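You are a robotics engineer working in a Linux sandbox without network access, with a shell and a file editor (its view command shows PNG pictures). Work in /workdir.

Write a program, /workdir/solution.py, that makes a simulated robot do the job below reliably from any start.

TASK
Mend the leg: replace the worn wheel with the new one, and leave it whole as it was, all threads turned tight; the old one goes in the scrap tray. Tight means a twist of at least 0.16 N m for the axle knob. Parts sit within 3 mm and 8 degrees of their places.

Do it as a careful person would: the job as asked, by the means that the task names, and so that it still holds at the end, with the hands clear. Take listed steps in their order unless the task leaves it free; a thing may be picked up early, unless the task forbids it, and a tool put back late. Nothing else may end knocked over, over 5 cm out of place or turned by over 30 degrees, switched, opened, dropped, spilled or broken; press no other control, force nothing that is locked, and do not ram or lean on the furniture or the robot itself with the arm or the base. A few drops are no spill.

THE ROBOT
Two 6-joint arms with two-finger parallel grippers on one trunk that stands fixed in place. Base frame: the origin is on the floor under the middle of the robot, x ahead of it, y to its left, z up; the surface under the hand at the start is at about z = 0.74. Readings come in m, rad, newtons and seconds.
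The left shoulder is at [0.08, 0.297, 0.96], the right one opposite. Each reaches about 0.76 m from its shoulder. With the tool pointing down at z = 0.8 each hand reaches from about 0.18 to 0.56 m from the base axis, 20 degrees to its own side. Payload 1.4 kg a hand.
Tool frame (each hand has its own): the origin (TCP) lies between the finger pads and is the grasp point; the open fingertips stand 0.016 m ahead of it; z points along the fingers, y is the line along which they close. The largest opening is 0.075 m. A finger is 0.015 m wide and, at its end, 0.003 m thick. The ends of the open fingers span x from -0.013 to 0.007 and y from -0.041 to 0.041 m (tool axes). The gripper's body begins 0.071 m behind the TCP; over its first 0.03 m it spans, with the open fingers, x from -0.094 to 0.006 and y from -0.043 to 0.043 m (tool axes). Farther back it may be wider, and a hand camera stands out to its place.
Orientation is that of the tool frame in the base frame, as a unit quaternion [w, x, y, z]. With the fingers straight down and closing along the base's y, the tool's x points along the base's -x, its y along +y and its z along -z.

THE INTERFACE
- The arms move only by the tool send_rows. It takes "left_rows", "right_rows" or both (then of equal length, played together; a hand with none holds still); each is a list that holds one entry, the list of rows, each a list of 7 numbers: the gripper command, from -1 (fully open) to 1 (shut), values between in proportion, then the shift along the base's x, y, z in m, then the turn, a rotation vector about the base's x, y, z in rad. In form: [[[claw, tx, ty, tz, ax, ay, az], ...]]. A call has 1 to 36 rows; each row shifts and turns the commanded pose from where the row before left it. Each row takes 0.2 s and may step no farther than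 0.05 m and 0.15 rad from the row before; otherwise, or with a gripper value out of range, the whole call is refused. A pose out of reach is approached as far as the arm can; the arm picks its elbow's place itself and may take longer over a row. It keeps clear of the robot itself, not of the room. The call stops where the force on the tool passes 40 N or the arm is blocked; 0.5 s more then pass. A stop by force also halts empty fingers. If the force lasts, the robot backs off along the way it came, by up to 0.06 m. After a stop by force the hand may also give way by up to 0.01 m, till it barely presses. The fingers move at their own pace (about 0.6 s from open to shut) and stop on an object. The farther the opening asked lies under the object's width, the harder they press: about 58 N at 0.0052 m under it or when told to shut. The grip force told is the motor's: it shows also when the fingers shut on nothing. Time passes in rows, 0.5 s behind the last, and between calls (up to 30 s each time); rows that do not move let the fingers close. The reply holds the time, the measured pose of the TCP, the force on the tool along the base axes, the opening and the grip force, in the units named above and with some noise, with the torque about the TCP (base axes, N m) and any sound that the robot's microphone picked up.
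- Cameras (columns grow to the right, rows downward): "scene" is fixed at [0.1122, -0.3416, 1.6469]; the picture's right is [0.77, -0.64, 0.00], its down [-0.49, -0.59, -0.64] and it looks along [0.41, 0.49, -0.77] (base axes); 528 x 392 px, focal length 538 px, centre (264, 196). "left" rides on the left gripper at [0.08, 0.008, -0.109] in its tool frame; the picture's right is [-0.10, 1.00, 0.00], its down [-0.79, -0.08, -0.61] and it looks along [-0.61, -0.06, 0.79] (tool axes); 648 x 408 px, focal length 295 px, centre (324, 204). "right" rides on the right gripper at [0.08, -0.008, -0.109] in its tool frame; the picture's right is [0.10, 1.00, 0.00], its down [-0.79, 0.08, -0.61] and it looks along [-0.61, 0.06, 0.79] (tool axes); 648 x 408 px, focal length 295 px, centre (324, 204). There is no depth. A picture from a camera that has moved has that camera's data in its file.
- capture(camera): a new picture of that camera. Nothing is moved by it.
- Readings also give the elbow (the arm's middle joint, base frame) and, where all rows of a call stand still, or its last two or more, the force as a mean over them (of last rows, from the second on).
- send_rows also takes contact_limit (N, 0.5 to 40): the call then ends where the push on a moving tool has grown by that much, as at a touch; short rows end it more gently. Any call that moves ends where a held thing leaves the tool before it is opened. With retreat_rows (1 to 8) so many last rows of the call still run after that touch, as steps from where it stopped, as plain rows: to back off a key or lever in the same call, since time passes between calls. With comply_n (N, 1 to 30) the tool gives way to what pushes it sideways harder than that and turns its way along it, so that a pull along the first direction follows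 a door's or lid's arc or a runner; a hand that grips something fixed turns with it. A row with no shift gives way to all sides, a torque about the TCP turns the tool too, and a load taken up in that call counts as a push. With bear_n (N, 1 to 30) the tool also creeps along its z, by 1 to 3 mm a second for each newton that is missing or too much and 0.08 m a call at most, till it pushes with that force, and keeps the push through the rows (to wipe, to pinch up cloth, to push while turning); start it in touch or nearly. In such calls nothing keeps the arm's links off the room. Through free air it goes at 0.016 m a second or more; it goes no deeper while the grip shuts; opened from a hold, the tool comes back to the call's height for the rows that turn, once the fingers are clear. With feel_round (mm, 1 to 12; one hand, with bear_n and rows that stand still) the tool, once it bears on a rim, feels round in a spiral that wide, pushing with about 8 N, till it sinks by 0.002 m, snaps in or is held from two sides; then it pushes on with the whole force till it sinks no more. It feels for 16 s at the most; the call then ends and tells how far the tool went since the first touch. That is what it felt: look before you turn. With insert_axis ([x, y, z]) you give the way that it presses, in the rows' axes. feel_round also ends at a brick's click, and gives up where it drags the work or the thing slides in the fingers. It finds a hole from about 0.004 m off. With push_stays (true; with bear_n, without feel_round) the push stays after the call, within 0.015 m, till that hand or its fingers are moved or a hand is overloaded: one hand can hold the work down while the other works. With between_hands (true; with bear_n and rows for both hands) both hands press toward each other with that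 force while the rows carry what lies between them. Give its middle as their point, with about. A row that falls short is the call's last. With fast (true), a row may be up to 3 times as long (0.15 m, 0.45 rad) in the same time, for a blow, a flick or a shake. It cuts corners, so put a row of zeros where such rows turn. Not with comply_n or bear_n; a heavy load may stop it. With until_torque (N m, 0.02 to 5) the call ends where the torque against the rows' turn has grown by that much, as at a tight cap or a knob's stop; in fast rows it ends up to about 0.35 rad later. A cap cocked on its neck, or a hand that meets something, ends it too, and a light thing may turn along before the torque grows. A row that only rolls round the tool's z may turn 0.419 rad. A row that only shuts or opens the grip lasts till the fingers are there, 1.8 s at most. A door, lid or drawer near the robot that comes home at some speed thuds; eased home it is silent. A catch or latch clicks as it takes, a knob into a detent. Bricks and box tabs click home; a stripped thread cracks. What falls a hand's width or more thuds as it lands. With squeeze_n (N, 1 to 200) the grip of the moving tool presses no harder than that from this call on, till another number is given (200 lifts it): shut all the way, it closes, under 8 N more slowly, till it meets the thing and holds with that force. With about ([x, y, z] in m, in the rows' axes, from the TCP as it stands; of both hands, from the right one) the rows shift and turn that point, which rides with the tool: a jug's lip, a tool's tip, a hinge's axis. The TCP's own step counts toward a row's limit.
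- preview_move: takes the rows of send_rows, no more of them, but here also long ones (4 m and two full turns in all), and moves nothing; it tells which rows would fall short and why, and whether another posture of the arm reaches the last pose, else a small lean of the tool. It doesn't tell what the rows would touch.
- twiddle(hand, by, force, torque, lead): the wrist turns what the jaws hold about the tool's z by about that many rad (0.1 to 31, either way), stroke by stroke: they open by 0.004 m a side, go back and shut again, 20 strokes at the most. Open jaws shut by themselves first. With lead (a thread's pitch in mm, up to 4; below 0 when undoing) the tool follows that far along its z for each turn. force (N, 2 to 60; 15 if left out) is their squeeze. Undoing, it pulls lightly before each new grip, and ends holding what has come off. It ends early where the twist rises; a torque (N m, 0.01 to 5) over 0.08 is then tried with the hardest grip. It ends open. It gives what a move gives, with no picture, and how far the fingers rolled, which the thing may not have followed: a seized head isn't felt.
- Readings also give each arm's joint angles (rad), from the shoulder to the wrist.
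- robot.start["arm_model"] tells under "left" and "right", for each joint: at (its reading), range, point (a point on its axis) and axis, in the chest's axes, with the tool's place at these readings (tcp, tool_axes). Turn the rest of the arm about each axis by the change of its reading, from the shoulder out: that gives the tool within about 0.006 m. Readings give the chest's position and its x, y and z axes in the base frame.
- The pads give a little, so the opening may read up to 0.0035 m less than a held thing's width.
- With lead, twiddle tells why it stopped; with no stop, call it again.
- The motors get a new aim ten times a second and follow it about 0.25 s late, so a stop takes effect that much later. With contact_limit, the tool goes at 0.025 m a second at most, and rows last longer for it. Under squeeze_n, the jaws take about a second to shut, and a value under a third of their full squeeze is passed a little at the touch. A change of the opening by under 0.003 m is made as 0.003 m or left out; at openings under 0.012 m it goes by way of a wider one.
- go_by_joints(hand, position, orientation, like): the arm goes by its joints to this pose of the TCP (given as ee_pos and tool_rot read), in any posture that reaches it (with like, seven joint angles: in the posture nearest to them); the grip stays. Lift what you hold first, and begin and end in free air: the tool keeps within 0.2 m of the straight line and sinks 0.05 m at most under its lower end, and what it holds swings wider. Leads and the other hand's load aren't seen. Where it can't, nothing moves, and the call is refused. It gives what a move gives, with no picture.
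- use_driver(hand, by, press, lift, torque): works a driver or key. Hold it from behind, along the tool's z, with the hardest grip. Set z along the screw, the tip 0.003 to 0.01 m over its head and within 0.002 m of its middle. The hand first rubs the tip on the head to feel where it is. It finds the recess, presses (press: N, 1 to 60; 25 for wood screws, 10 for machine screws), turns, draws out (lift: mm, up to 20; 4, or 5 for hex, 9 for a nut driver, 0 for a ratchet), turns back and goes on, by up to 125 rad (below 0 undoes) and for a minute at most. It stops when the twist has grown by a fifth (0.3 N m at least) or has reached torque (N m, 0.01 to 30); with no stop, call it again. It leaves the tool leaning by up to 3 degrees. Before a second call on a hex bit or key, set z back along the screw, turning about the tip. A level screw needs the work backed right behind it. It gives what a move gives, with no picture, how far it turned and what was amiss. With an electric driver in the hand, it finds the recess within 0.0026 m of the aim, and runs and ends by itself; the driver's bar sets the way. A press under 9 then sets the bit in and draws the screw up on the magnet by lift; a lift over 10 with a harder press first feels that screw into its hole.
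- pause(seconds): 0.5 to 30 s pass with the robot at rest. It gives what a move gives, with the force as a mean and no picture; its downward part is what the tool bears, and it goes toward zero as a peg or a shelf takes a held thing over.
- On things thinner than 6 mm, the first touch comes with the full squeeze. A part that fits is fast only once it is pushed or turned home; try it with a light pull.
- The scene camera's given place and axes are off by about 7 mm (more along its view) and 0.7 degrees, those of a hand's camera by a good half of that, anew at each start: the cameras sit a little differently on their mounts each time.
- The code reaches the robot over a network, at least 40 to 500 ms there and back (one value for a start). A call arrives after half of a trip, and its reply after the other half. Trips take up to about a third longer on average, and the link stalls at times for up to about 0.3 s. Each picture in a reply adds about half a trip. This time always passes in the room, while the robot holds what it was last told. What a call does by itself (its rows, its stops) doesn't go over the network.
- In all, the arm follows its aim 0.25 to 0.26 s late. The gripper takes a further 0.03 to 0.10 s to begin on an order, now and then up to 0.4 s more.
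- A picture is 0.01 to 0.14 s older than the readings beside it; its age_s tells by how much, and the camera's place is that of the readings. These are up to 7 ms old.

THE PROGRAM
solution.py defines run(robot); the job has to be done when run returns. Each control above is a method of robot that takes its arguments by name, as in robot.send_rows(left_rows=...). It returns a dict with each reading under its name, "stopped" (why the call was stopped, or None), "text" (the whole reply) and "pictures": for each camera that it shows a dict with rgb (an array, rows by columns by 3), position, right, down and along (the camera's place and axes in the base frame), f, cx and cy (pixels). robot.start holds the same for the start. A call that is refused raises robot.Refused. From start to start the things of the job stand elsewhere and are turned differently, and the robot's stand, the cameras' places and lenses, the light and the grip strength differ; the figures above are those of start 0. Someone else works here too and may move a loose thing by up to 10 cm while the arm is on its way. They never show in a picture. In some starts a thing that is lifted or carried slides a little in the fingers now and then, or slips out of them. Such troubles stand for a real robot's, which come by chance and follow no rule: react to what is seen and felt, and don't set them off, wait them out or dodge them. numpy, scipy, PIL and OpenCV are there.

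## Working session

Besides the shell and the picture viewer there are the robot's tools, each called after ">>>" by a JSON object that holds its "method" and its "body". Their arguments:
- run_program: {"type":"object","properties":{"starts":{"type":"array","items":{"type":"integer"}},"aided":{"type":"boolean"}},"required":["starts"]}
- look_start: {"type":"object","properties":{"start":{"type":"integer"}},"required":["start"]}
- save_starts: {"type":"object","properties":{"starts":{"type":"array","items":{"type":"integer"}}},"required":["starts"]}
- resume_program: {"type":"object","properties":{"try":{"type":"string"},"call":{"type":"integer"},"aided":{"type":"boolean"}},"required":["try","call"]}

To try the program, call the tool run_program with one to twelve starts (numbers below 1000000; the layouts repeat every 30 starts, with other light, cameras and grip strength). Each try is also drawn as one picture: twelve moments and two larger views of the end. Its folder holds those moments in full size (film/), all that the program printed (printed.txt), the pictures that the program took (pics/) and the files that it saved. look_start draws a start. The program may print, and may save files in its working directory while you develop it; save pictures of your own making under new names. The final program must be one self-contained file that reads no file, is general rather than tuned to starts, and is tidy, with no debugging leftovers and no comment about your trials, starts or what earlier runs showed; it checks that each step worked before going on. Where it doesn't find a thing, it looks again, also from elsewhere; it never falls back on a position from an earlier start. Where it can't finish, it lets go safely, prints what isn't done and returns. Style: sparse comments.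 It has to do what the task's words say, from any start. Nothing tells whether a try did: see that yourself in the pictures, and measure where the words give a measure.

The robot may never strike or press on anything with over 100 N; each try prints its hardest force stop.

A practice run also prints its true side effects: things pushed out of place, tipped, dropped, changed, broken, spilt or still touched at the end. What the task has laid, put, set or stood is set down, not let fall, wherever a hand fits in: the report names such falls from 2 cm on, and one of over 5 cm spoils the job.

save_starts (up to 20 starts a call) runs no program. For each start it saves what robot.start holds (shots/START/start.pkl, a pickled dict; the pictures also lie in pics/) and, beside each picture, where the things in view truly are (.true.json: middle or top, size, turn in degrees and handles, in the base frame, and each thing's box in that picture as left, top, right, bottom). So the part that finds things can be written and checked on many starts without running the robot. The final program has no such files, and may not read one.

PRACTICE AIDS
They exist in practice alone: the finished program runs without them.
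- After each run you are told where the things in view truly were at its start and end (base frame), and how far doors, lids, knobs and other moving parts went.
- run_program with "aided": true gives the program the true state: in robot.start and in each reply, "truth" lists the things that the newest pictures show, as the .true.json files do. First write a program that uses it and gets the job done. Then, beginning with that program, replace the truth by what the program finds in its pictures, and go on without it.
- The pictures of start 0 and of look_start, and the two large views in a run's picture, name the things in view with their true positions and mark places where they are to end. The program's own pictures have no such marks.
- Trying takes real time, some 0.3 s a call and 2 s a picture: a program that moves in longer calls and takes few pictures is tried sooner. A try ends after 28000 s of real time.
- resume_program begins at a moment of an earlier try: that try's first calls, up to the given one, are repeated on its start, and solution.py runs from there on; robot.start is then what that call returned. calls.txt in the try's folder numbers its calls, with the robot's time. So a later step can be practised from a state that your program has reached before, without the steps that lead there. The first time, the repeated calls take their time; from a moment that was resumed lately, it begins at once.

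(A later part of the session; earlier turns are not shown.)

```bash
cd /workdir; cat p1_geom.py; cat p3_view.py; cat dev.py; cat tr.py off.py
```

```text
"""Replaces the worn wheel of a rollator leg.

Outlines of the parts are fitted to the hand cameras' pictures. A Kalman filter joins these fits
with the arms' readings, and so learns both where things are and how the readings err.
Lengths are in metres and angles in degrees; a twist is [rotation vector in rad, shift].
"""
from collections import namedtuple

import cv2
import numpy as np
from scipy.linalg import block_diag
from scipy.spatial import ConvexHull
from scipy.spatial.transform import Rotation

TABLE = .74
TRAY_FLOOR = .004
AXLE_TIP = .126
THREAD_TOP = .1195
PITCH = .00125
FULL_OPENING = .075
SIDE = {'left': 1, 'right': -1}

# Heights count from a part's underside: `low` is how far down the fingers may reach.
Part = namedtuple('Part', 'width low seat squeeze')
PARTS = {'knob': Part(.030, .005, .112, 30), 'cover': Part(.038, .001, .097, 30),
         'worn wheel': Part(.032, .029, .057, 55), 'new wheel': Part(.032, .029, .057, 55)}


class Failure(Exception):
    pass


class Lost(Failure):
    """A part is no longer in the fingers."""


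# ---------------------------------------------------------------- geometry

def pose(R=np.eye(3), p=(0, 0, 0)):
    T = np.eye(4)
    T[:3, :3], T[:3, 3] = R, p
    return T


def rotation(vector):
    return cv2.Rodrigues(np.array(vector, float))[0]


def rotvec(R):
    return Rotation.from_matrix(R[:3, :3]).as_rotvec()


def shift(x=0., y=0., z=0.):
    return pose(p=(x, y, z))


def turn(yaw=0., pitch=0.):
    return pose(rotation((0, 0, np.radians(yaw))) @ rotation((0, np.radians(pitch), 0)))


def inv(T):
    return pose(T[:3, :3].T, -T[:3, :3].T @ T[:3, 3])


def apply(T, points):
    return np.asarray(points) @ T[:3, :3].T + T[:3, 3]


def expo(twist):
    return pose(rotation(twist[:3]), twist[3:])


def loga(T):
    return np.r_[rotvec(T), T[:3, 3]]


def nudged(T, twist):
    """T moved about its own origin by a twist in its parent's axes."""
    return pose(rotation(twist[:3]) @ T[:3, :3], T[:3, 3] + twist[3:])


def gap(goal, T):
    """The twist that nudges T to goal."""
    return np.r_[rotvec(goal[:3, :3] @ T[:3, :3].T), goal[:3, 3] - T[:3, 3]]


def own_axes(T):
    return block_diag(T[:3, :3].T, T[:3, :3].T)


def adjoint(T):
    A = own_axes(T).T
    A[3:, :3] = np.cross(T[:3, 3], T[:3, :3].T).T
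    return A


def spread(degrees, mm):
    return np.diag(np.r_[np.radians(degrees) * np.ones(3), np.multiply(mm, 1e-3) * np.ones(3)] ** 2)


def heading(T):
    return np.degrees(np.arctan2(-T[0, 1], T[1, 1]))


def lean(T):
    return np.degrees(np.arccos(np.clip(T[2, 2], -1, 1)))


def wrap(angle, period):
    return (angle + period / 2) % period - period / 2


def tool_pose(point, azimuth, tilt):
    """Fingertips at point, closing level, and tilted from straight down toward azimuth."""
    return shift(*point) @ turn(azimuth, 180 - tilt) @ shift(-.001, 0, -.016)


def ring(radius, z, n):
    a = np.arange(n) * 2 * np.pi / n
    return np.c_[radius * np.cos(a), radius * np.sin(a), np.full(n, z)]


def grid(*axes):
    return np.stack(np.meshgrid(*axes, indexing='ij'), -1).reshape(-1, len(axes))


# ---------------------------------------------------------------- pictures

Fit = namedtuple('Fit', 'T info pull score support')
NO_FIT = Fit(None, None, None, 0., 0.)


def merit(fit):
    return fit.score * fit.support


class View:
    """One picture. A pose T here is that of a shape in the camera's frame."""

    def __init__(self, picture):
        axes = Rotation.from_matrix(np.c_[picture['right'], picture['down'], picture['along']])
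        self.place = pose(axes.as_matrix(), picture['position'])
        self.focal, self.centre = picture['f'], np.array([picture['cx'], picture['cy']]) - .5
        self.rgb = cv2.GaussianBlur(np.asarray(picture['rgb'], np.float32), (0, 0), .6)
        self.size = np.array(self.rgb.shape[1::-1])
        self.dx, self.dy = (cv2.Sobel(self.rgb, -1, *order, scale=1 / 8) for order in ((1, 0), (0, 1)))
        self.level = self.rgb.mean(2) + 25
        self.distance = self.edge_distances()
        self.near, self.far = [], []

    def edge_distances(self):
        """For twelve directions, how far each pixel is from an edge that faces that way."""
        xx, yy, xy = (self.dx ** 2).sum(2), (self.dy ** 2).sum(2), (self.dx * self.dy).sum(2)
        angle, strength = np.arctan2(2 * xy, xx - yy) / 2, 2000 * np.sqrt(xx + yy) / self.level
        gradient = [(strength * f(angle)).astype(np.int16) for f in (np.cos, np.sin)]
        edges = cv2.Canny(*gradient, 70, 140, L2gradient=True) > 0
        facing = (edges & (np.cos(2 * angle - k * np.pi / 6) > .8) for k in range(12))
        return np.array([cv2.distanceTransform((~f).astype(np.uint8), cv2.DIST_L2, 3) for f in facing]).clip(0, 99)

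    def project(self, points):
        return self.focal * points[..., :2] / np.maximum(points[..., 2:], 1e-3) + self.centre

    def framed(self, pixels):
        return ((pixels > 3) & (pixels < self.size - 4)).all(-1)

    def visible(self, shape, T):
        """Edge points in sight. Solids in `near` ride with the camera, those in `far` with the shape."""
        eye = inv(T)[:3, 3]
        points, tangents = shape.edges(eye)
        i = np.flatnonzero(self.framed(self.project(apply(T, points))))
        i = i[~shape.hides(eye, points[i], -2e-4)]
        for other, F in [(s, inv(F) @ T) for s, F in self.near] + [(s, inv(F)) for s, F in self.far]:
            i = i[~other.hides(apply(F, eye), apply(F, points[i]), 5e-4)]
        i = i[np.unique(self.project(apply(T, points[i])) // 2.5, axis=0, return_index=True)[1]]
        return points[i], tangents[i]

    def trace(self, T, points, tangents):
        pixels = self.project(apply(T, points))
        along = self.project(apply(T, points + 1e-4 * tangents)) - pixels
        along /= np.linalg.norm(along, axis=1)[:, None] + 1e-12
        return pixels, np.c_[-along[:, 1], along[:, 0]]

    def search(self, pixels, normals, reach):
        """Offset and weight of the likeliest edge along each normal."""
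        steps = np.arange(-reach - 1, reach + 1.01, .5)
        at = (pixels[:, None] + steps[:, None] * normals[:, None]).astype(np.float32)
        dx, dy = (cv2.remap(d, at, None, cv2.INTER_CUBIC) for d in (self.dx, self.dy))
        nx, ny = normals.T[:, :, None, None]
        across = np.linalg.norm(dx * nx + dy * ny, axis=2)
        along = np.linalg.norm(dy * nx - dx * ny, axis=2)[:, 1:-1]
        level = cv2.remap(self.level, at, None, cv2.INTER_LINEAR)[:, 1:-1]
        a, b, c = across[:, :-2], across[:, 1:-1], across[:, 2:]
        weight = ((b > a) & (b >= c) & (along < .6 * b)) * b * b / (b * b + (.07 * level) ** 2 + 1e-6)
        offset = np.where(weight > 0, steps[1:-1] + .25 * (a - c) / np.minimum(a + c - 2 * b, -1e-9), 0)
        best = np.arange(len(pixels)), np.argmax(weight * np.exp(-.5 * (offset / (.6 * reach)) ** 2), 1)
        return offset[best], weight[best]

    def slopes(self, T, points, normals):
        """Pixels along the normals for each unit of the shape's twist."""
        Q = apply(T, points)
        g = np.c_[normals, -(normals * Q[:, :2]).sum(1) / Q[:, 2]] * (self.focal / Q[:, 2:]) @ T[:3, :3]
        return np.c_[np.cross(points, g), g]

    def refine(self, shape, T, T0, C0):
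        prior = np.linalg.inv(C0)
        for k, reach in enumerate((4, 3, 2.5, 2, 1.5)):
            if k % 2 == 0:
                points, tangents = self.visible(shape, T)
                if len(points) < 20:
                    return NO_FIT
            pixels, normals = self.trace(T, points, tangents)
            offset, weight = self.search(pixels, normals, reach)
            edge = (pixels * normals).sum(1) + offset
            for _ in range(3):
                miss = edge - (self.project(apply(T, points)) * normals).sum(1)
                J = self.slopes(T, points, normals)
                trust = weight / ((1 + (miss / (.3 * reach)) ** 2) * max(reach / 2, 1)) ** 2
                info, pull = J.T @ (J * trust[:, None]), J.T @ (trust * miss)
                last, axes = T, own_axes(inv(T0) @ T)
                stiffness = axes @ prior @ axes.T
                T = T @ expo(np.linalg.solve(info + stiffness, pull + stiffness @ loga(inv(T) @ T0)))
        match = weight * np.exp(-.5 * (miss / .6) ** 2)
        shared = 1 + trust.sum() / 60  # neighbouring points err alike
        return Fit(last, info / shared, pull / shared, match.mean(), match.sum())

    def find(self, shape, T0, C0):
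        """The best fit among the poses that are likely for mean T0 and covariance C0."""
        points, tangents = self.visible(shape, T0)
        if len(points) < 20:
            return NO_FIT
        random = np.random.default_rng(0)
        some = random.permutation(len(points))[:130]
        points, (_, normals) = points[some], self.trace(T0, points[some], tangents[some])
        facing = np.round(np.arctan2(normals[:, 1], normals[:, 0]) * 12 / np.pi).astype(int) % 12
        J, prior = self.slopes(T0, points, normals), np.linalg.inv(C0)

        def draw(C, *count):
            return random.multivariate_normal(np.zeros(6), C, count, check_valid='ignore')

        def rate(twists, blur):
            x = twists.reshape(-1, 6)
            moved = points @ Rotation.from_rotvec(-x[:, :3]).as_matrix() + x[:, None, 3:]
            u, v = np.clip(np.round(self.project(apply(T0, moved))), 0, self.size - 1).astype(int).transpose(2, 0, 1)
            match = np.mean(1 / (1 + (self.distance[facing, v, u] / blur) ** 2), 1)
            return (match - .002 * ((x @ prior) * x).sum(1)).reshape(twists.shape[:-1])

        twists = draw(1.5 * C0, 4000)
        scores = rate(twists, 4)
        for keep, blur in ((50, 4), (30, 3), (20, 2), (12, 1.5), (8, 1)):
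            twists = twists[np.argsort(-scores)[:keep], None]
            steps = draw(np.linalg.inv(2 * prior + 6 * J.T @ J / (len(J) * blur ** 2)), keep, 1800 // keep)
            twists = np.concatenate([twists, twists + steps], 1)
            scores = rate(twists, blur)
            twists, scores = twists[np.arange(keep), scores.argmax(1)], scores.max(1)
        fits = [self.refine(shape, T0 @ expo(x), T0, C0) for x in [np.zeros(6), *twists[np.argsort(-scores)[:3]]]]
        return max(fits, key=merit)

    def candidates(self, shape, table):
        """Poses on the table at which the shape's colours stand out most."""
        rays = (grid(*(np.arange(0, n, 4) for n in self.size)) - self.centre) / self.focal
        rays = np.c_[rays, np.ones(len(rays))] / 4
        hidden = np.any([s.hides(inv(F)[:3, 3], apply(inv(F), rays), .002) for s, F in self.near], 0)
        hidden = hidden.reshape(-(-self.size // 4))
        spots = grid(np.arange(.16, .74, .007), np.arange(-.6, .6, .007), [0])
        spots = spots[self.framed(self.project(apply(table, spots)))]
        yaws = np.arange(0, shape.period, 12) if shape.period > 60 else np.zeros(1)
        scores = np.zeros((len(yaws), len(spots)))
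        for mix, inside, around in shape.patches:
            colour = np.log(self.rgb + 10) @ np.array(mix, np.float32)
            for k, yaw in enumerate(yaws):
                for sign, points in ((1, inside), (-1, around)):
                    pixels = self.project(apply(table, spots)[:, None] + apply(turn(yaw), points) @ table[:3, :3].T)
                    u, v = np.clip(np.round(pixels), 0, self.size - 1).astype(int).T
                    seen = self.framed(pixels).T & ~hidden[u // 4, v // 4]
                    mean = (colour[v, u] * seen).sum(0) / np.maximum(seen.sum(0), 1)
                    scores[k] += np.where(seen.mean(0) > .5, sign * mean, -9)
        found = []
        while len(found) < 7 and scores.size and scores.max() > .15:
            k, i = np.unravel_index(scores.argmax(), scores.shape)
            found.append(shift(*spots[i]) @ turn(yaws[k]))
            alike = np.abs(wrap(yaws - yaws[k], shape.period or 1)) < 20
            scores[np.ix_(alike, np.linalg.norm(spots - spots[i], axis=1) < .035)] = 0
        return found




# ================================================================ DEV HOOKS
import pickle, sys, time, traceback, functools, os
np.set_printoptions(suppress=True, linewidth=220, precision=1, sign=' ')
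REPLAY = None   # (folder, calls)
LOG, TRUTH, OUT, DEPTH, FITS = [], {}, [], [0], []
NAMES = {'leg': 'clamped rollator leg', 'knob': 'axle knob', 'cover': 'hub cover', 'tray': 'scrap tray'}
HALF = {'knob': .0095, 'cover': .0075, 'worn wheel': .02, 'new wheel': .02}
def say(*a): OUT.append(f'{len(LOG):3d} ' + ' ' * DEPTH[0] + ' '.join(map(str, a)))
class Done(BaseException): pass
class Logged:
    def __init__(s, robot):
        s.robot, s.Refused, s.old = robot, robot.Refused, []
        s.start = robot.start
        if REPLAY:
            d = pickle.load(open(f'/workdir/runs/{REPLAY[0]}/log.pkl', 'rb')); s.start, s.old = d['start'], d['log'][:REPLAY[1]]
        s.note(s.start)
    def note(s, r):
        for t in r.get('truth', []): TRUTH[t['name']] = dict(t, call=len(LOG))
    def __getattr__(s, name):
        def call(**k):
            if len(LOG) < len(s.old):
                x = s.old[len(LOG)]
                assert x[0] == name and set(x[1]) == set(k), ('replay differs', len(LOG), x[0], name, list(x[1]), list(k))
                r = x[2]
            else:
                r = getattr(s.robot, name)(**k)
            LOG.append((name, k, r)); s.note(r)
            if name == 'preview_move' and 'every row' not in r['text']: say('  >>', r['text'][:300])
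            if name == 'send_rows':
                extra = [l for l in r['text'].split('\n') if l[:4] not in ('left', 'righ', 'time', 'ches')]
                if extra: say('  >>', extra)
            return r
        return call
def traced(cls, name, after=None):
    f = getattr(cls, name)
    @functools.wraps(f)
    def g(self, *a, **k):
        if after is None:
            say(name, *[x.hand if isinstance(x, Arm) else np.round(x if np.ndim(x) < 2 else x[:3, 3], 3).tolist() if isinstance(x, (np.ndarray, float)) else x for x in a], k or ''); DEPTH[0] += 1
        try: r = f(self, *a, **k)
        finally: DEPTH[0] -= after is None
        if after: after(self, r, *a, **k)
        return r
    setattr(cls, name, g)
def after_send(arm, r, rows, **k):
    m = gap(arm.reading, arm.aim); h = arm.hand; R = LOG[-1][2]
    say(f"  {h[0]} t{R['time_s']:.0f} n{len(rows)} at", np.round(1e3 * arm.at[:3, 3], 1), f'az{heading(arm.at):.1f} lag', 1e3 * m[3:], np.degrees(m[:3]), 'f', R[h + '_force'], R[h + '_moment'], f'w{1e3 * arm.opening:.1f}', '' if r else 'STOP', k or '')
_find = View.find
def find(s, sh, T0, C0):
    f = _find(s, sh, T0, C0); FITS.append((f, sh, list(s.near), list(s.far), T0)); return f
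View.find = find
def after_see(eyes, r, view, name, doubt=1):
    W = eyes.world; b = max(FITS, key=lambda x: merit(x[0]), default=None); t = TRUTH.get(NAMES.get(name, name)); s = ''
    if b:
        s = f'{b[0].score:.2f}/{b[0].support:.0f}'
        if b[0].T is not None and len(FITS) == 1: d = loga(inv(b[4]) @ b[0].T); s += f' innov {1e3 * d[3:]} {np.degrees(d[:3])}'
        view.items = getattr(view, 'items', []) + [(b[0] if r else Fit(b[4], 0, 0, 0, 0), *b[1:4])]
        if view not in VIEWS: VIEWS.append(view); view.call = len(LOG)
    if name in W.offset and r:
        T = W.where(name)
        if name in HALF and 'leg' in eyes.known:
            L = W.where(name, 'leg'); s += f' | in leg {1e3 * L[:3, 3]} lean {lean(L):.1f} yaw {heading(L):.1f}'
            if W.parent[name] in SIDE: s += f' inhand {1e3 * W.offset[name][:3, 3]}'
        if t: s += f" | true {np.round(1e3 * np.subtract(t['centre'], (0, 0, HALF.get(name, 0))))} tilt {t['tilt']} yaw {t['yaw']} est {1e3 * T[:3, 3]} {heading(T):.1f}"
    say('  see' if r else '  MISS', view.hand[0], name, s); FITS.clear()
VIEWS = []
def after_cal(eyes, r, view): say('  cal', view.hand, r, f'{FITS[-1][0].score:.2f}'); FITS.clear()
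def draw(v, items, k=1, g=.7):
    im = cv2.resize(((np.clip(v.rgb[:, :, ::-1], 0, 255) / 255.) ** g * 255).astype(np.uint8), None, fx=k, fy=k, interpolation=cv2.INTER_CUBIC)
    for f, sh, near, far in items:
        v.near, v.far = near, far; P, D = v.visible(sh, f.T)
        if not len(P): continue
        uv, n = v.trace(f.T, P, D); off, w = v.search(uv, n, 1.5)
        for p, o, ww in zip(uv, off, w):
            cv2.circle(im, tuple(np.round(((p + .5) * k - .5) * 16).astype(int)), 8 + 4 * k, (0, 255, 0) if ww > .3 and abs(o) < .7 else (255, 0, 255), -1, cv2.LINE_AA, 4)
    return im
def flush_views():
    for v in VIEWS: cv2.imwrite(f'o{v.call:03d}.jpg', draw(v, v.items, 2), [cv2.IMWRITE_JPEG_QUALITY, 85])
    VIEWS.clear()
_look = Eyes.look
def look(s, arm): flush_views(); return _look(s, arm)
Eyes.look = look
traced(Arm, 'send', after_send); traced(Eyes, 'see', after_see); traced(Eyes, 'spot', after_see); traced(Eyes, 'calibrate', after_cal)
for n, f in list(vars(Job).items()):
    if callable(f) and n not in 'on_axle other grip_pose carry_pose check arc __init__ threaded height room_to_turn'.split(): traced(Job, n)
traced(Arm, 'sink')
if os.path.exists('/workdir/extra.py'): exec(open('/workdir/extra.py').read())
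_run = run
def run(robot):
    r = Logged(robot)
    try: _run(r)
    except Done: say('DONE (dev stop)')
    except Exception: say(traceback.format_exc()); print(traceback.format_exc()[-600:])
    flush_views()
    pickle.dump(dict(start=r.start, log=LOG), open('log.pkl', 'wb')); open('trace.txt', 'w').write('\n'.join(OUT) + '\n')
    print('calls', len(LOG), 'pics', sum(x[0] == 'capture' for x in LOG), 'misses', sum('MISS' in l for l in OUT))
import sys,re
# tr.py run from to [width]
f=[l.rstrip() for l in open(f'runs/{sys.argv[1]}/trace.txt')];a,b=int(sys.argv[2]),int(sys.argv[3]);w=int(sys.argv[4]) if len(sys.argv)>4 else 200
for l in f:
    m=re.match(r'\s*(\d+) ',l)
    if not m or a<=int(m[1])<=b:
        l=re.sub(r'(?<=\S) +',' ',l).replace('[ ','[').replace(' ]',']').replace(', ',' ');print(l[:w])
# offline replay: python off.py RUN NCALLS [snippet.py] ; uses current solution.py (dev build); J = the Job
import sys,os,pickle
os.makedirs('/tmp/off',exist_ok=True);src=open('/workdir/solution.py').read();args=sys.argv[1:];os.chdir('/tmp/off')
exec(compile(src,'solution.py','exec'));REPLAY=(args[0],int(args[1]))
class Stub:
    start={};Refused=KeyError
    def __getattr__(s,n):raise Done
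_i=Job.__init__
def init(s,r):
    global J;J=s;_i(s,r)
Job.__init__=init
_fl=flush_views
if not os.environ.get('OV'):flush_views=VIEWS.clear
run(Stub())
if len(args)>2:exec(open('/workdir/'+args[2]).read())
```

```bash
cd /workdir; cat p2_shapes.py; ls runs; ls runs/014*
```

```text
# ---------------------------------------------------------------- shapes

DARK, RED, GREY = (-1, 0, 0), (1, -1, 0), (-1, 0, 1)


class Shape:
    """Edges that a picture may show, convex solids that may hide them, and patches of colour.

    A patch is a mix of the colour channels, points where it is high, and points around those.
    """

    def __init__(self, period=0):
        self.period = period
        self.points, self.tangents = np.zeros((0, 3)), np.zeros((0, 3))
        self.cones, self.solids, self.patches = [], [], []

    def curve(self, points, tangents):
        self.points = np.r_[self.points, points]
        self.tangents = np.r_[self.tangents, tangents / np.linalg.norm(tangents, axis=1)[:, None]]

    def line(self, a, b, n):
        along = np.subtract(b, a)
        self.curve(a + np.outer((np.arange(n) + .5) / n, along), np.tile(along, (n, 1)))

    def loop(self, points):
        self.curve(points, np.roll(points, -1, 0) - np.roll(points, 1, 0))

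    def solid(self, points):
        middle = np.mean(points, 0)
        planes = np.unique(np.round(ConvexHull(points).equations, 6), axis=0)
        self.solids.append((planes, middle, np.linalg.norm(points - middle, axis=1).max()))

    def lathe(self, profile, n=0, T=np.eye(4)):
        """A solid of revolution, with n points on each side of each cone's silhouette."""
        self.solid(apply(T, np.concatenate([ring(r, z, 20) for r, z in profile])))
        self.cones += [(a, b, T, n) for a, b in zip(profile, profile[1:]) if n]

    def add(self, other, T):
        self.curve(apply(T, other.points), other.tangents @ T[:3, :3].T)
        self.cones += [(a, b, T @ F, n) for a, b, F, n in other.cones]
        self.solids += [(planes @ inv(T), apply(T, c), r) for planes, c, r in other.solids]
        self.patches += [(mix, apply(T, inside), apply(T, around)) for mix, inside, around in other.patches]
        return self

    def edges(self, eye):
        points, tangents = [self.points], [self.tangents]
        for (r0, z0), (r1, z1), T, n in self.cones:
            x, y, z = apply(inv(T), eye)
            cosine = (r0 + (r1 - r0) * (z - z0) / (z1 - z0)) / np.hypot(x, y)
            for side in (-1, 1) if abs(cosine) < 1 else ():
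                a = np.arctan2(y, x) + side * np.arccos(cosine)
                foot, top = apply(T, [(r * np.cos(a), r * np.sin(a), h) for r, h in ((r0, z0), (r1, z1))])
                points.append(foot + np.outer((np.arange(n) + .5) / n, top - foot))
                tangents.append(np.tile((top - foot) / np.linalg.norm(top - foot), (n, 1)))
        return np.concatenate(points), np.concatenate(tangents)

    def hides(self, eye, points, margin):
        hidden = np.zeros(len(points), bool)
        length = np.linalg.norm(points - eye, axis=1)
        rays = (points - eye) / length[:, None]
        for planes, middle, radius in self.solids:
            miss = np.sum((middle - eye) ** 2) - (rays @ (middle - eye)) ** 2
            i = np.flatnonzero(~hidden & (miss < (radius + .004) ** 2))
            slope = rays[i] @ planes[:, :3].T + 1e-12
            cross = (margin - planes[:, 3] - planes[:, :3] @ eye) / slope
            enter = np.where(slope < 0, cross, 0).max(1, initial=0)
            leave = np.where(slope > 0, cross, 9).min(1, initial=9)
            hidden[i] = enter < np.minimum(leave, length[i] - 3e-4)
        return hidden


def leg_shape():
    """The origin lies on the table under the axle."""
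    s = Shape(360)
    s.solid(grid((-.1842, .0644), (-.0493, .0493), (0, .0144)))
    for z in (-.0003, .0144):
        for y in (-.0493, .0493):
            s.line((-.1842, y, z), (.0644, y, z), 50)
        for x in (-.1842, .0644):
            s.line((x, -.0493, z), (x, .0493, z), 24)
    tube = shift(z=.0304) @ turn(pitch=90)
    s.lathe([(.0126, -.1993), (.0126, .025)], 40, tube)
    s.loop(apply(tube, ring(.0126, -.1993, 16)))
    for x in (-.1049, -.165):
        s.solid(grid((x - .0083, x + .0083), (-.0273, .0273), (.0144, .0462)))
        for k in (-1, 1):
            s.line((x + k * .0083, -.024, .0462), (x + k * .0083, .024, .0462), 10)
            s.loop(ring(.0046, .052, 10) + (x, k * .0199, 0))
    s.lathe([(.0101, .046), (.0101, .057)], 5)
    s.loop(ring(.0101, .057, 20))
    s.lathe([(.004, .057), (.004, AXLE_TIP - .001)], 24)
    along = np.linspace(-.17, .05, 7)
    s.patches.append((GREY, np.r_[grid(along, (-.035, .035), [.014]), grid(along - .02, [0], [.035])],
                      np.r_[grid(along, (-.075, .075), [0]), grid((-.22, .09), (-.04, -.02, .02, .04), [0])]))
    return s


def wheel_shape(worn):
    s = Shape()
    s.lathe([(.0171, 0), (.0171, .04)], 10)
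    s.loop(ring(.0171, .04, 40))
    s.loop(ring(.0171, 0, 40))
    s.loop(ring(.0058, .04, 12))
    for r, z in ((.04565, .0108), (.0513, .0114), (.0578, .0118), (.0613, .0078), (.0622, 0),
                 (.0613, -.0078), (.0578, -.0118), (.04565, -.0108)):
        s.loop(ring(r, .02 + z, 60))
    s.lathe([(.046, .0125), (.046, .0275)])
    for yaw in range(0, 360, 20):
        section = [(r, 0, .02 + k * z) for r, z in ((.0464, .0108), (.0578, .0108), (.0613, .0078)) for k in (-1, 1)]
        s.solid(np.r_[apply(turn(yaw - 1), section), apply(turn(yaw + 21), section)])
    s.patches.append((GREY, ring(.048, .03, 18), ring(.084, .02, 18)) if worn else
                     (DARK, ring(.058, .026, 18), ring(.084, .02, 18)))
    return s


def cover_shape():
    s = Shape()
    profile = [(.01994, 0), (.01994, .00975), (.015, .015)]
    s.lathe(profile, 4)
    for r, z in profile:
        s.loop(ring(r, z, 44))
    s.loop(ring(.0045, .015, 14))
    s.patches.append((RED, ring(.016, .008, 10), ring(.038, .007, 14)))
    return s


def knob_shape():
    """A flat faces along y."""
    s = Shape(60)
    radius = .0152 + .00104 * np.cos(np.arange(60) * np.pi / 5)
    rims = [ring(radius, z, 60) for z in (.00605, .019)]
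    for rim in rims:
        s.loop(rim)
    s.solid(np.concatenate(rims)[::10])
    for corner in rims[0][::10]:
        s.line(corner, corner + (0, 0, .013), 3)
    s.lathe([(.01, 0), (.01, .006)])
    s.loop(ring(.0039, .019, 10))
    s.patches.append((DARK, ring(.009, .013, 10), ring(.033, .01, 14)))
    return s


def tray_shape():
    s = Shape(90)
    for yaw in range(0, 360, 90):
        T = turn(yaw)
        s.solid(apply(T, grid((.082, .085), (-.08, .08), (0, .028))))
        for x, z in ((.085, .028), (.082, .028), (.085, 0), (.082, TRAY_FLOOR)):
            s.line(*apply(T, [(x, -.072, z), (x, .072, z)]), 20)
    s.solid(grid((-.082, .082), (-.082, .082), (0, TRAY_FLOOR)))
    across = (-.065, -.02, .02, .065)
    s.patches.append((RED, grid(across, across, [.014]),
                      np.r_[grid(across, (-.115, .115), [.014]), grid((-.115, .115), across, [.014])]))
    return s


def finger_outline(opening):
    s = Shape()
    corners = np.array([(4.92, .32, 16.33), (6.45, 2.58, 15.39), (-7.28, -.34, 12.4),
                        (6.51, 7.44, -12.18), (6.77, 24.23, -53.06), (-44.55, 1.83, -29.6)]) / 1000
    for side in (-1, 1):
        at = (corners + (0, opening / 2, 0)) * (1, side, 1)
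        for a, b, n in ((0, 1, 2), (0, 2, 5), (1, 3, 14), (3, 4, 24), (2, 5, 24)):
            trim = (at[b] - at[a]) * (.25 if n == 2 else .06)
            s.line(at[a] + trim, at[b] - trim, n)
    return s


def gripper_shape(opening):
    s = Shape()
    tip = [(7, 0, 16), (7, 3, 16), (-7, 0, 13), (-7, 3, 13)]
    waist = [(7, 0, -12), (7, 8, -12), (-30, 0, -12), (-30, 8, -12)]
    root = [(7, 0, -62), (7, 28, -62), (-72, 0, -62), (-72, 28, -62)]
    for side in (-1, 1):
        for corners in (tip + waist, waist + root):
            s.solid((np.array(corners) / 1000 + (0, opening / 2, 0)) * (1, side, 1))
    s.solid(grid((-.094, .01), (-.062, .062), (-.11, -.061)))
    s.solid(grid((-.08, -.01), (-.035, .035), (-.25, -.1)))
    return s


def camera_mount(hand):
    side = SIDE[hand]
    right, along = np.array([-.097 * side, .995, 0]), np.array([-.609, -.059 * side, .791])
    axes = Rotation.from_matrix(np.c_[right, np.cross(along, right), along]).as_matrix()
    return pose(axes, (.0801, .0078 * side, -.1096))


003_start4
004_start4
005_start4
006_start4
007_start4
008_start4
009_start0
009_start1
009_start12
009_start3
009_start6
009_start9
010_start4
011_start4
012_start4
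013_start4
014_start0
014_start1
014_start12
014_start2
014_start3
014_start9
015_start12
runs/014_start0:
calls.txt
film
film.png
log.pkl
o006.jpg
o007.jpg
o009.jpg
o010.jpg
o013.jpg
o015.jpg
o017.jpg
o023.jpg
o029.jpg
o037.jpg
o042.jpg
o048.jpg
o053.jpg
o058.jpg
o063.jpg
o068.jpg
o073.jpg
o078.jpg
o083.jpg
o088.jpg
o093.jpg
o098.jpg
o103.jpg
o110.jpg
o117.jpg
o127.jpg
o135.jpg
o138.jpg
o142.jpg
o144.jpg
o146.jpg
o155.jpg
o163.jpg
o166.jpg
o171.jpg
o173.jpg
o175.jpg
o183.jpg
o184.jpg
o193.jpg
o196.jpg
o202.jpg
o204.jpg
o206.jpg
o214.jpg
o215.jpg
o220.jpg
o221.jpg
o246.jpg
o247.jpg
o256.jpg
o258.jpg
o260.jpg
o268.jpg
o269.jpg
o274.jpg
o275.jpg
o290.jpg
o291.jpg
o300.jpg
o302.jpg
o304.jpg
o311.jpg
o312.jpg
o317.jpg
o318.jpg
o326.jpg
o327.jpg
o331.jpg
o336.jpg
o344.jpg
o350.jpg
o358.jpg
o364.jpg
o369.jpg
o376.jpg
o383.jpg
o388.jpg
o396.jpg
o402.jpg
o407.jpg
o413.jpg
o418.jpg
o423.jpg
o428.jpg
o433.jpg
o443.jpg
pics
printed.txt
solution.py
trace.txt

runs/014_start1:
calls.txt
film
film.png
log.pkl
o005.jpg
o006.jpg
o008.jpg
o009.jpg
o012.jpg
o014.jpg
o016.jpg
o022.jpg
o029.jpg
o035.jpg
o042.jpg
o048.jpg
o054.jpg
o062.jpg
o067.jpg
o072.jpg
o077.jpg
o083.jpg
o089.jpg
o094.jpg
o100.jpg
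o106.jpg
o114.jpg
o122.jpg
o130.jpg
o140.jpg
o148.jpg
o151.jpg
o155.jpg
o157.jpg
o159.jpg
o170.jpg
o178.jpg
o181.jpg
o185.jpg
o187.jpg
o189.jpg
o199.jpg
o200.jpg
o211.jpg
o214.jpg
o220.jpg
o222.jpg
o224.jpg
o234.jpg
o235.jpg
o239.jpg
o240.jpg
o246.jpg
o247.jpg
o251.jpg
o252.jpg
o257.jpg
o258.jpg
o264.jpg
o265.jpg
o268.jpg
o269.jpg
o274.jpg
o275.jpg
o281.jpg
o282.jpg
o285.jpg
o286.jpg
o291.jpg
o292.jpg
o298.jpg
o299.jpg
o302.jpg
o303.jpg
o309.jpg
o310.jpg
o334.jpg
o335.jpg
o344.jpg
o346.jpg
o348.jpg
o358.jpg
o359.jpg
o365.jpg
o366.jpg
o380.jpg
o381.jpg
o389.jpg
o391.jpg
o393.jpg
o403.jpg
o404.jpg
o410.jpg
o411.jpg
o418.jpg
o419.jpg
o423.jpg
o428.jpg
o437.jpg
o443.jpg
o449.jpg
o454.jpg
o462.jpg
o468.jpg
o474.jpg
o479.jpg
o485.jpg
o490.jpg
o495.jpg
o500.jpg
o506.jpg
o511.jpg
o517.jpg
o522.jpg
o534.jpg
pics
printed.txt
solution.py
trace.txt

runs/014_start12:
calls.txt
film
film.png
log.pkl
o006.jpg
o007.jpg
o009.jpg
o011.jpg
o013.jpg
o014.jpg
o017.jpg
o019.jpg
o021.jpg
o024.jpg
o026.jpg
o028.jpg
o030.jpg
o032.jpg
o034.jpg
o037.jpg
o039.jpg
o041.jpg
o043.jpg
o045.jpg
o047.jpg
o049.jpg
o052.jpg
o054.jpg
o056.jpg
o058.jpg
o060.jpg
o062.jpg
pics
printed.txt
solution.py
trace.txt

runs/014_start2:
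calls.txt
film
film.png
log.pkl
o005.jpg
o006.jpg
o009.jpg
o010.jpg
o013.jpg
o015.jpg
o017.jpg
o022.jpg
o028.jpg
o033.jpg
o039.jpg
o045.jpg
o050.jpg
o056.jpg
o062.jpg
o067.jpg
o074.jpg
o080.jpg
o086.jpg
o091.jpg
o098.jpg
o104.jpg
o112.jpg
o119.jpg
o126.jpg
o136.jpg
o144.jpg
o147.jpg
o151.jpg
o153.jpg
o155.jpg
o165.jpg
o173.jpg
o176.jpg
o180.jpg
o182.jpg
o184.jpg
o194.jpg
o195.jpg
o205.jpg
o208.jpg
o214.jpg
o216.jpg
o218.jpg
o226.jpg
o227.jpg
o230.jpg
o231.jpg
o257.jpg
o258.jpg
o267.jpg
o269.jpg
o271.jpg
o281.jpg
o282.jpg
o287.jpg
o288.jpg
o303.jpg
o304.jpg
o313.jpg
o315.jpg
o317.jpg
o327.jpg
o328.jpg
o333.jpg
o334.jpg
o340.jpg
o341.jpg
o345.jpg
o346.jpg
o351.jpg
o352.jpg
o361.jpg
o362.jpg
o366.jpg
o374.jpg
o382.jpg
o389.jpg
o395.jpg
o401.jpg
o406.jpg
o411.jpg
o417.jpg
o423.jpg
o428.jpg
o434.jpg
o439.jpg
o445.jpg
o450.jpg
o455.jpg
o462.jpg
o469.jpg
o481.jpg
pics
printed.txt
solution.py
trace.txt

runs/014_start3:
calls.txt
film
film.png
log.pkl
o005.jpg
o007.jpg
o009.jpg
o010.jpg
o013.jpg
o015.jpg
o017.jpg
o021.jpg
o028.jpg
o035.jpg
o041.jpg
o049.jpg
o054.jpg
o059.jpg
o064.jpg
o069.jpg
o074.jpg
o079.jpg
o086.jpg
o091.jpg
o097.jpg
o102.jpg
o107.jpg
o115.jpg
o124.jpg
o135.jpg
o144.jpg
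o147.jpg
o152.jpg
o154.jpg
o156.jpg
o164.jpg
o172.jpg
o175.jpg
o180.jpg
o182.jpg
o184.jpg
o191.jpg
o192.jpg
o200.jpg
o203.jpg
o209.jpg
o211.jpg
o213.jpg
o222.jpg
o223.jpg
o227.jpg
o228.jpg
o253.jpg
o254.jpg
o263.jpg
o265.jpg
o267.jpg
o277.jpg
o278.jpg
o283.jpg
o284.jpg
o299.jpg
o300.jpg
o304.jpg
o305.jpg
o311.jpg
o312.jpg
o326.jpg
o327.jpg
o335.jpg
o337.jpg
o339.jpg
o346.jpg
o347.jpg
o352.jpg
o353.jpg
o361.jpg
o362.jpg
o366.jpg
o372.jpg
o378.jpg
o384.jpg
o389.jpg
o394.jpg
o400.jpg
o405.jpg
o411.jpg
o416.jpg
o422.jpg
o428.jpg
o433.jpg
o439.jpg
o444.jpg
o449.jpg
o454.jpg
o459.jpg
o472.jpg
pics
printed.txt
solution.py
trace.txt

runs/014_start9:
calls.txt
film
film.png
log.pkl
o005.jpg
o007.jpg
o009.jpg
o010.jpg
o013.jpg
o015.jpg
o017.jpg
o022.jpg
o028.jpg
o033.jpg
o039.jpg
o045.jpg
o050.jpg
o056.jpg
o061.jpg
o066.jpg
o072.jpg
o077.jpg
o082.jpg
o088.jpg
o093.jpg
o099.jpg
o104.jpg
o111.jpg
o119.jpg
o130.jpg
o139.jpg
o142.jpg
o146.jpg
o148.jpg
o150.jpg
o159.jpg
o168.jpg
o171.jpg
o175.jpg
o177.jpg
o179.jpg
o187.jpg
o188.jpg
o196.jpg
o199.jpg
o205.jpg
o207.jpg
o209.jpg
o217.jpg
o218.jpg
o222.jpg
o223.jpg
o230.jpg
o231.jpg
o233.jpg
o234.jpg
o240.jpg
o241.jpg
o249.jpg
o250.jpg
o253.jpg
o254.jpg
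o258.jpg
o259.jpg
o265.jpg
o266.jpg
o268.jpg
o269.jpg
o275.jpg
o276.jpg
o281.jpg
o282.jpg
o285.jpg
o286.jpg
o292.jpg
o293.jpg
o300.jpg
o301.jpg
o304.jpg
o305.jpg
o309.jpg
o310.jpg
o316.jpg
o317.jpg
o320.jpg
o321.jpg
o325.jpg
o326.jpg
o332.jpg
o333.jpg
o336.jpg
o337.jpg
o342.jpg
o343.jpg
o349.jpg
o350.jpg
o353.jpg
o354.jpg
o359.jpg
o360.jpg
o386.jpg
o387.jpg
o396.jpg
o398.jpg
o400.jpg
o408.jpg
o410.jpg
o413.jpg
o416.jpg
o419.jpg
o422.jpg
o424.jpg
o432.jpg
o434.jpg
o436.jpg
o439.jpg
o441.jpg
pics
printed.txt
solution.py
trace.txt
```

```bash
cd /workdir; for s in 0 1 2 3; do echo "== $s"; python tr.py 014_start$s 0 999 170 | grep -E "MISS|STOP|plan|Lost|refind|locate|nip_up|draw_up|mount|set_down|>>" | grep -v "until_torque" | cut -c1-170 | head -48; done
```

```text
== 0
  5 locate leg left right
  6 MISS l leg
  6 locate leg right left
  7 locate new wheel left right
  9 MISS l new wheel
  9 locate tray right left
 10 MISS r tray
 10 plan knob
121 draw_up left
122 set_down left table
138 plan cover
149 draw_up left
150 set_down left table
166 plan worn wheel [0.566 -0.17 0.74]
178 draw_up right
179 set_down right tray
196 plan new wheel [0.482 0.051 0.797]
209 mount left 0.057
250 plan cover [0.482 0.051 0.837]
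263 mount left 0.097
294 plan knob [0.482 0.05 0.86]
307 mount left 0.12
312 MISS r knob 0.00/0
327 MISS r knob 0.00/0
436 >> ['stopped in row 9 (left hand): the torque grew by the amount asked; the commanded pose is now the measured one']
436 nip_up left
== 1
  4 locate leg left right
  5 MISS l leg
  5 locate leg right left
  7 locate new wheel left right
  8 MISS l new wheel
  8 locate tray right left
  9 MISS r tray
  9 plan knob
134 draw_up right
135 set_down right table
151 plan cover
164 draw_up right
165 set_down right table
181 plan worn wheel [0.558 -0.234 0.741]
194 draw_up right
195 set_down right tray
214 plan new wheel [0.457 -0.029 0.798]
229 mount left 0.057
247 draw_up left
265 draw_up left
282 draw_up left
299 draw_up left
338 plan cover [0.455 -0.028 0.837]
352 mount right 0.097
384 plan knob [0.455 -0.027 0.86]
399 mount right 0.12
525 >> ['stopped in row 8 (right hand): the torque grew by the amount asked; the commanded pose is now the measured one']
525 nip_up right
== 2
  4 locate leg left right
  5 MISS l leg
  5 locate leg right left
  7 locate new wheel left right
  9 MISS l new wheel
  9 locate tray right left
 10 MISS r tray
 10 plan knob
130 draw_up right
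131 set_down right table
147 plan cover
159 draw_up right
160 set_down right table
176 plan worn wheel [0.45 -0.273 0.74]
189 draw_up right
190 set_down right tray
208 plan new wheel [0.459 -0.03 0.797]
221 mount left 0.057
261 plan cover [0.46 -0.031 0.837]
275 mount right 0.097
307 plan knob [0.46 -0.031 0.86]
323 mount right 0.12
341 draw_up right
472 >> ['stopped in row 9 (right hand): the torque grew by the amount asked; the commanded pose is now the measured one']
472 nip_up right
== 3
  4 locate leg left right
  5 MISS l leg
  6 locate leg right left
  8 locate new wheel left right
  9 MISS l new wheel
  9 locate tray right left
 10 MISS r tray
 10 plan knob
129 draw_up right
130 set_down right table
147 plan cover
158 draw_up right
159 set_down right table
175 plan worn wheel [0.464 -0.23 0.74]
186 draw_up right
187 set_down right tray
203 plan new wheel [0.409 -0.005 0.797]
217 mount left 0.057
257 plan cover [0.412 -0.008 0.837]
271 mount right 0.097
300 draw_up right
330 plan knob [0.412 -0.008 0.859]
342 mount right 0.12
347 MISS l knob 0.00/0
353 MISS l knob 0.00/0
362 MISS l knob 0.00/0
463 >> ['stopped in row 8 (right hand): the torque grew by the amount asked; the commanded pose is now the measured one']
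463 nip_up right
```

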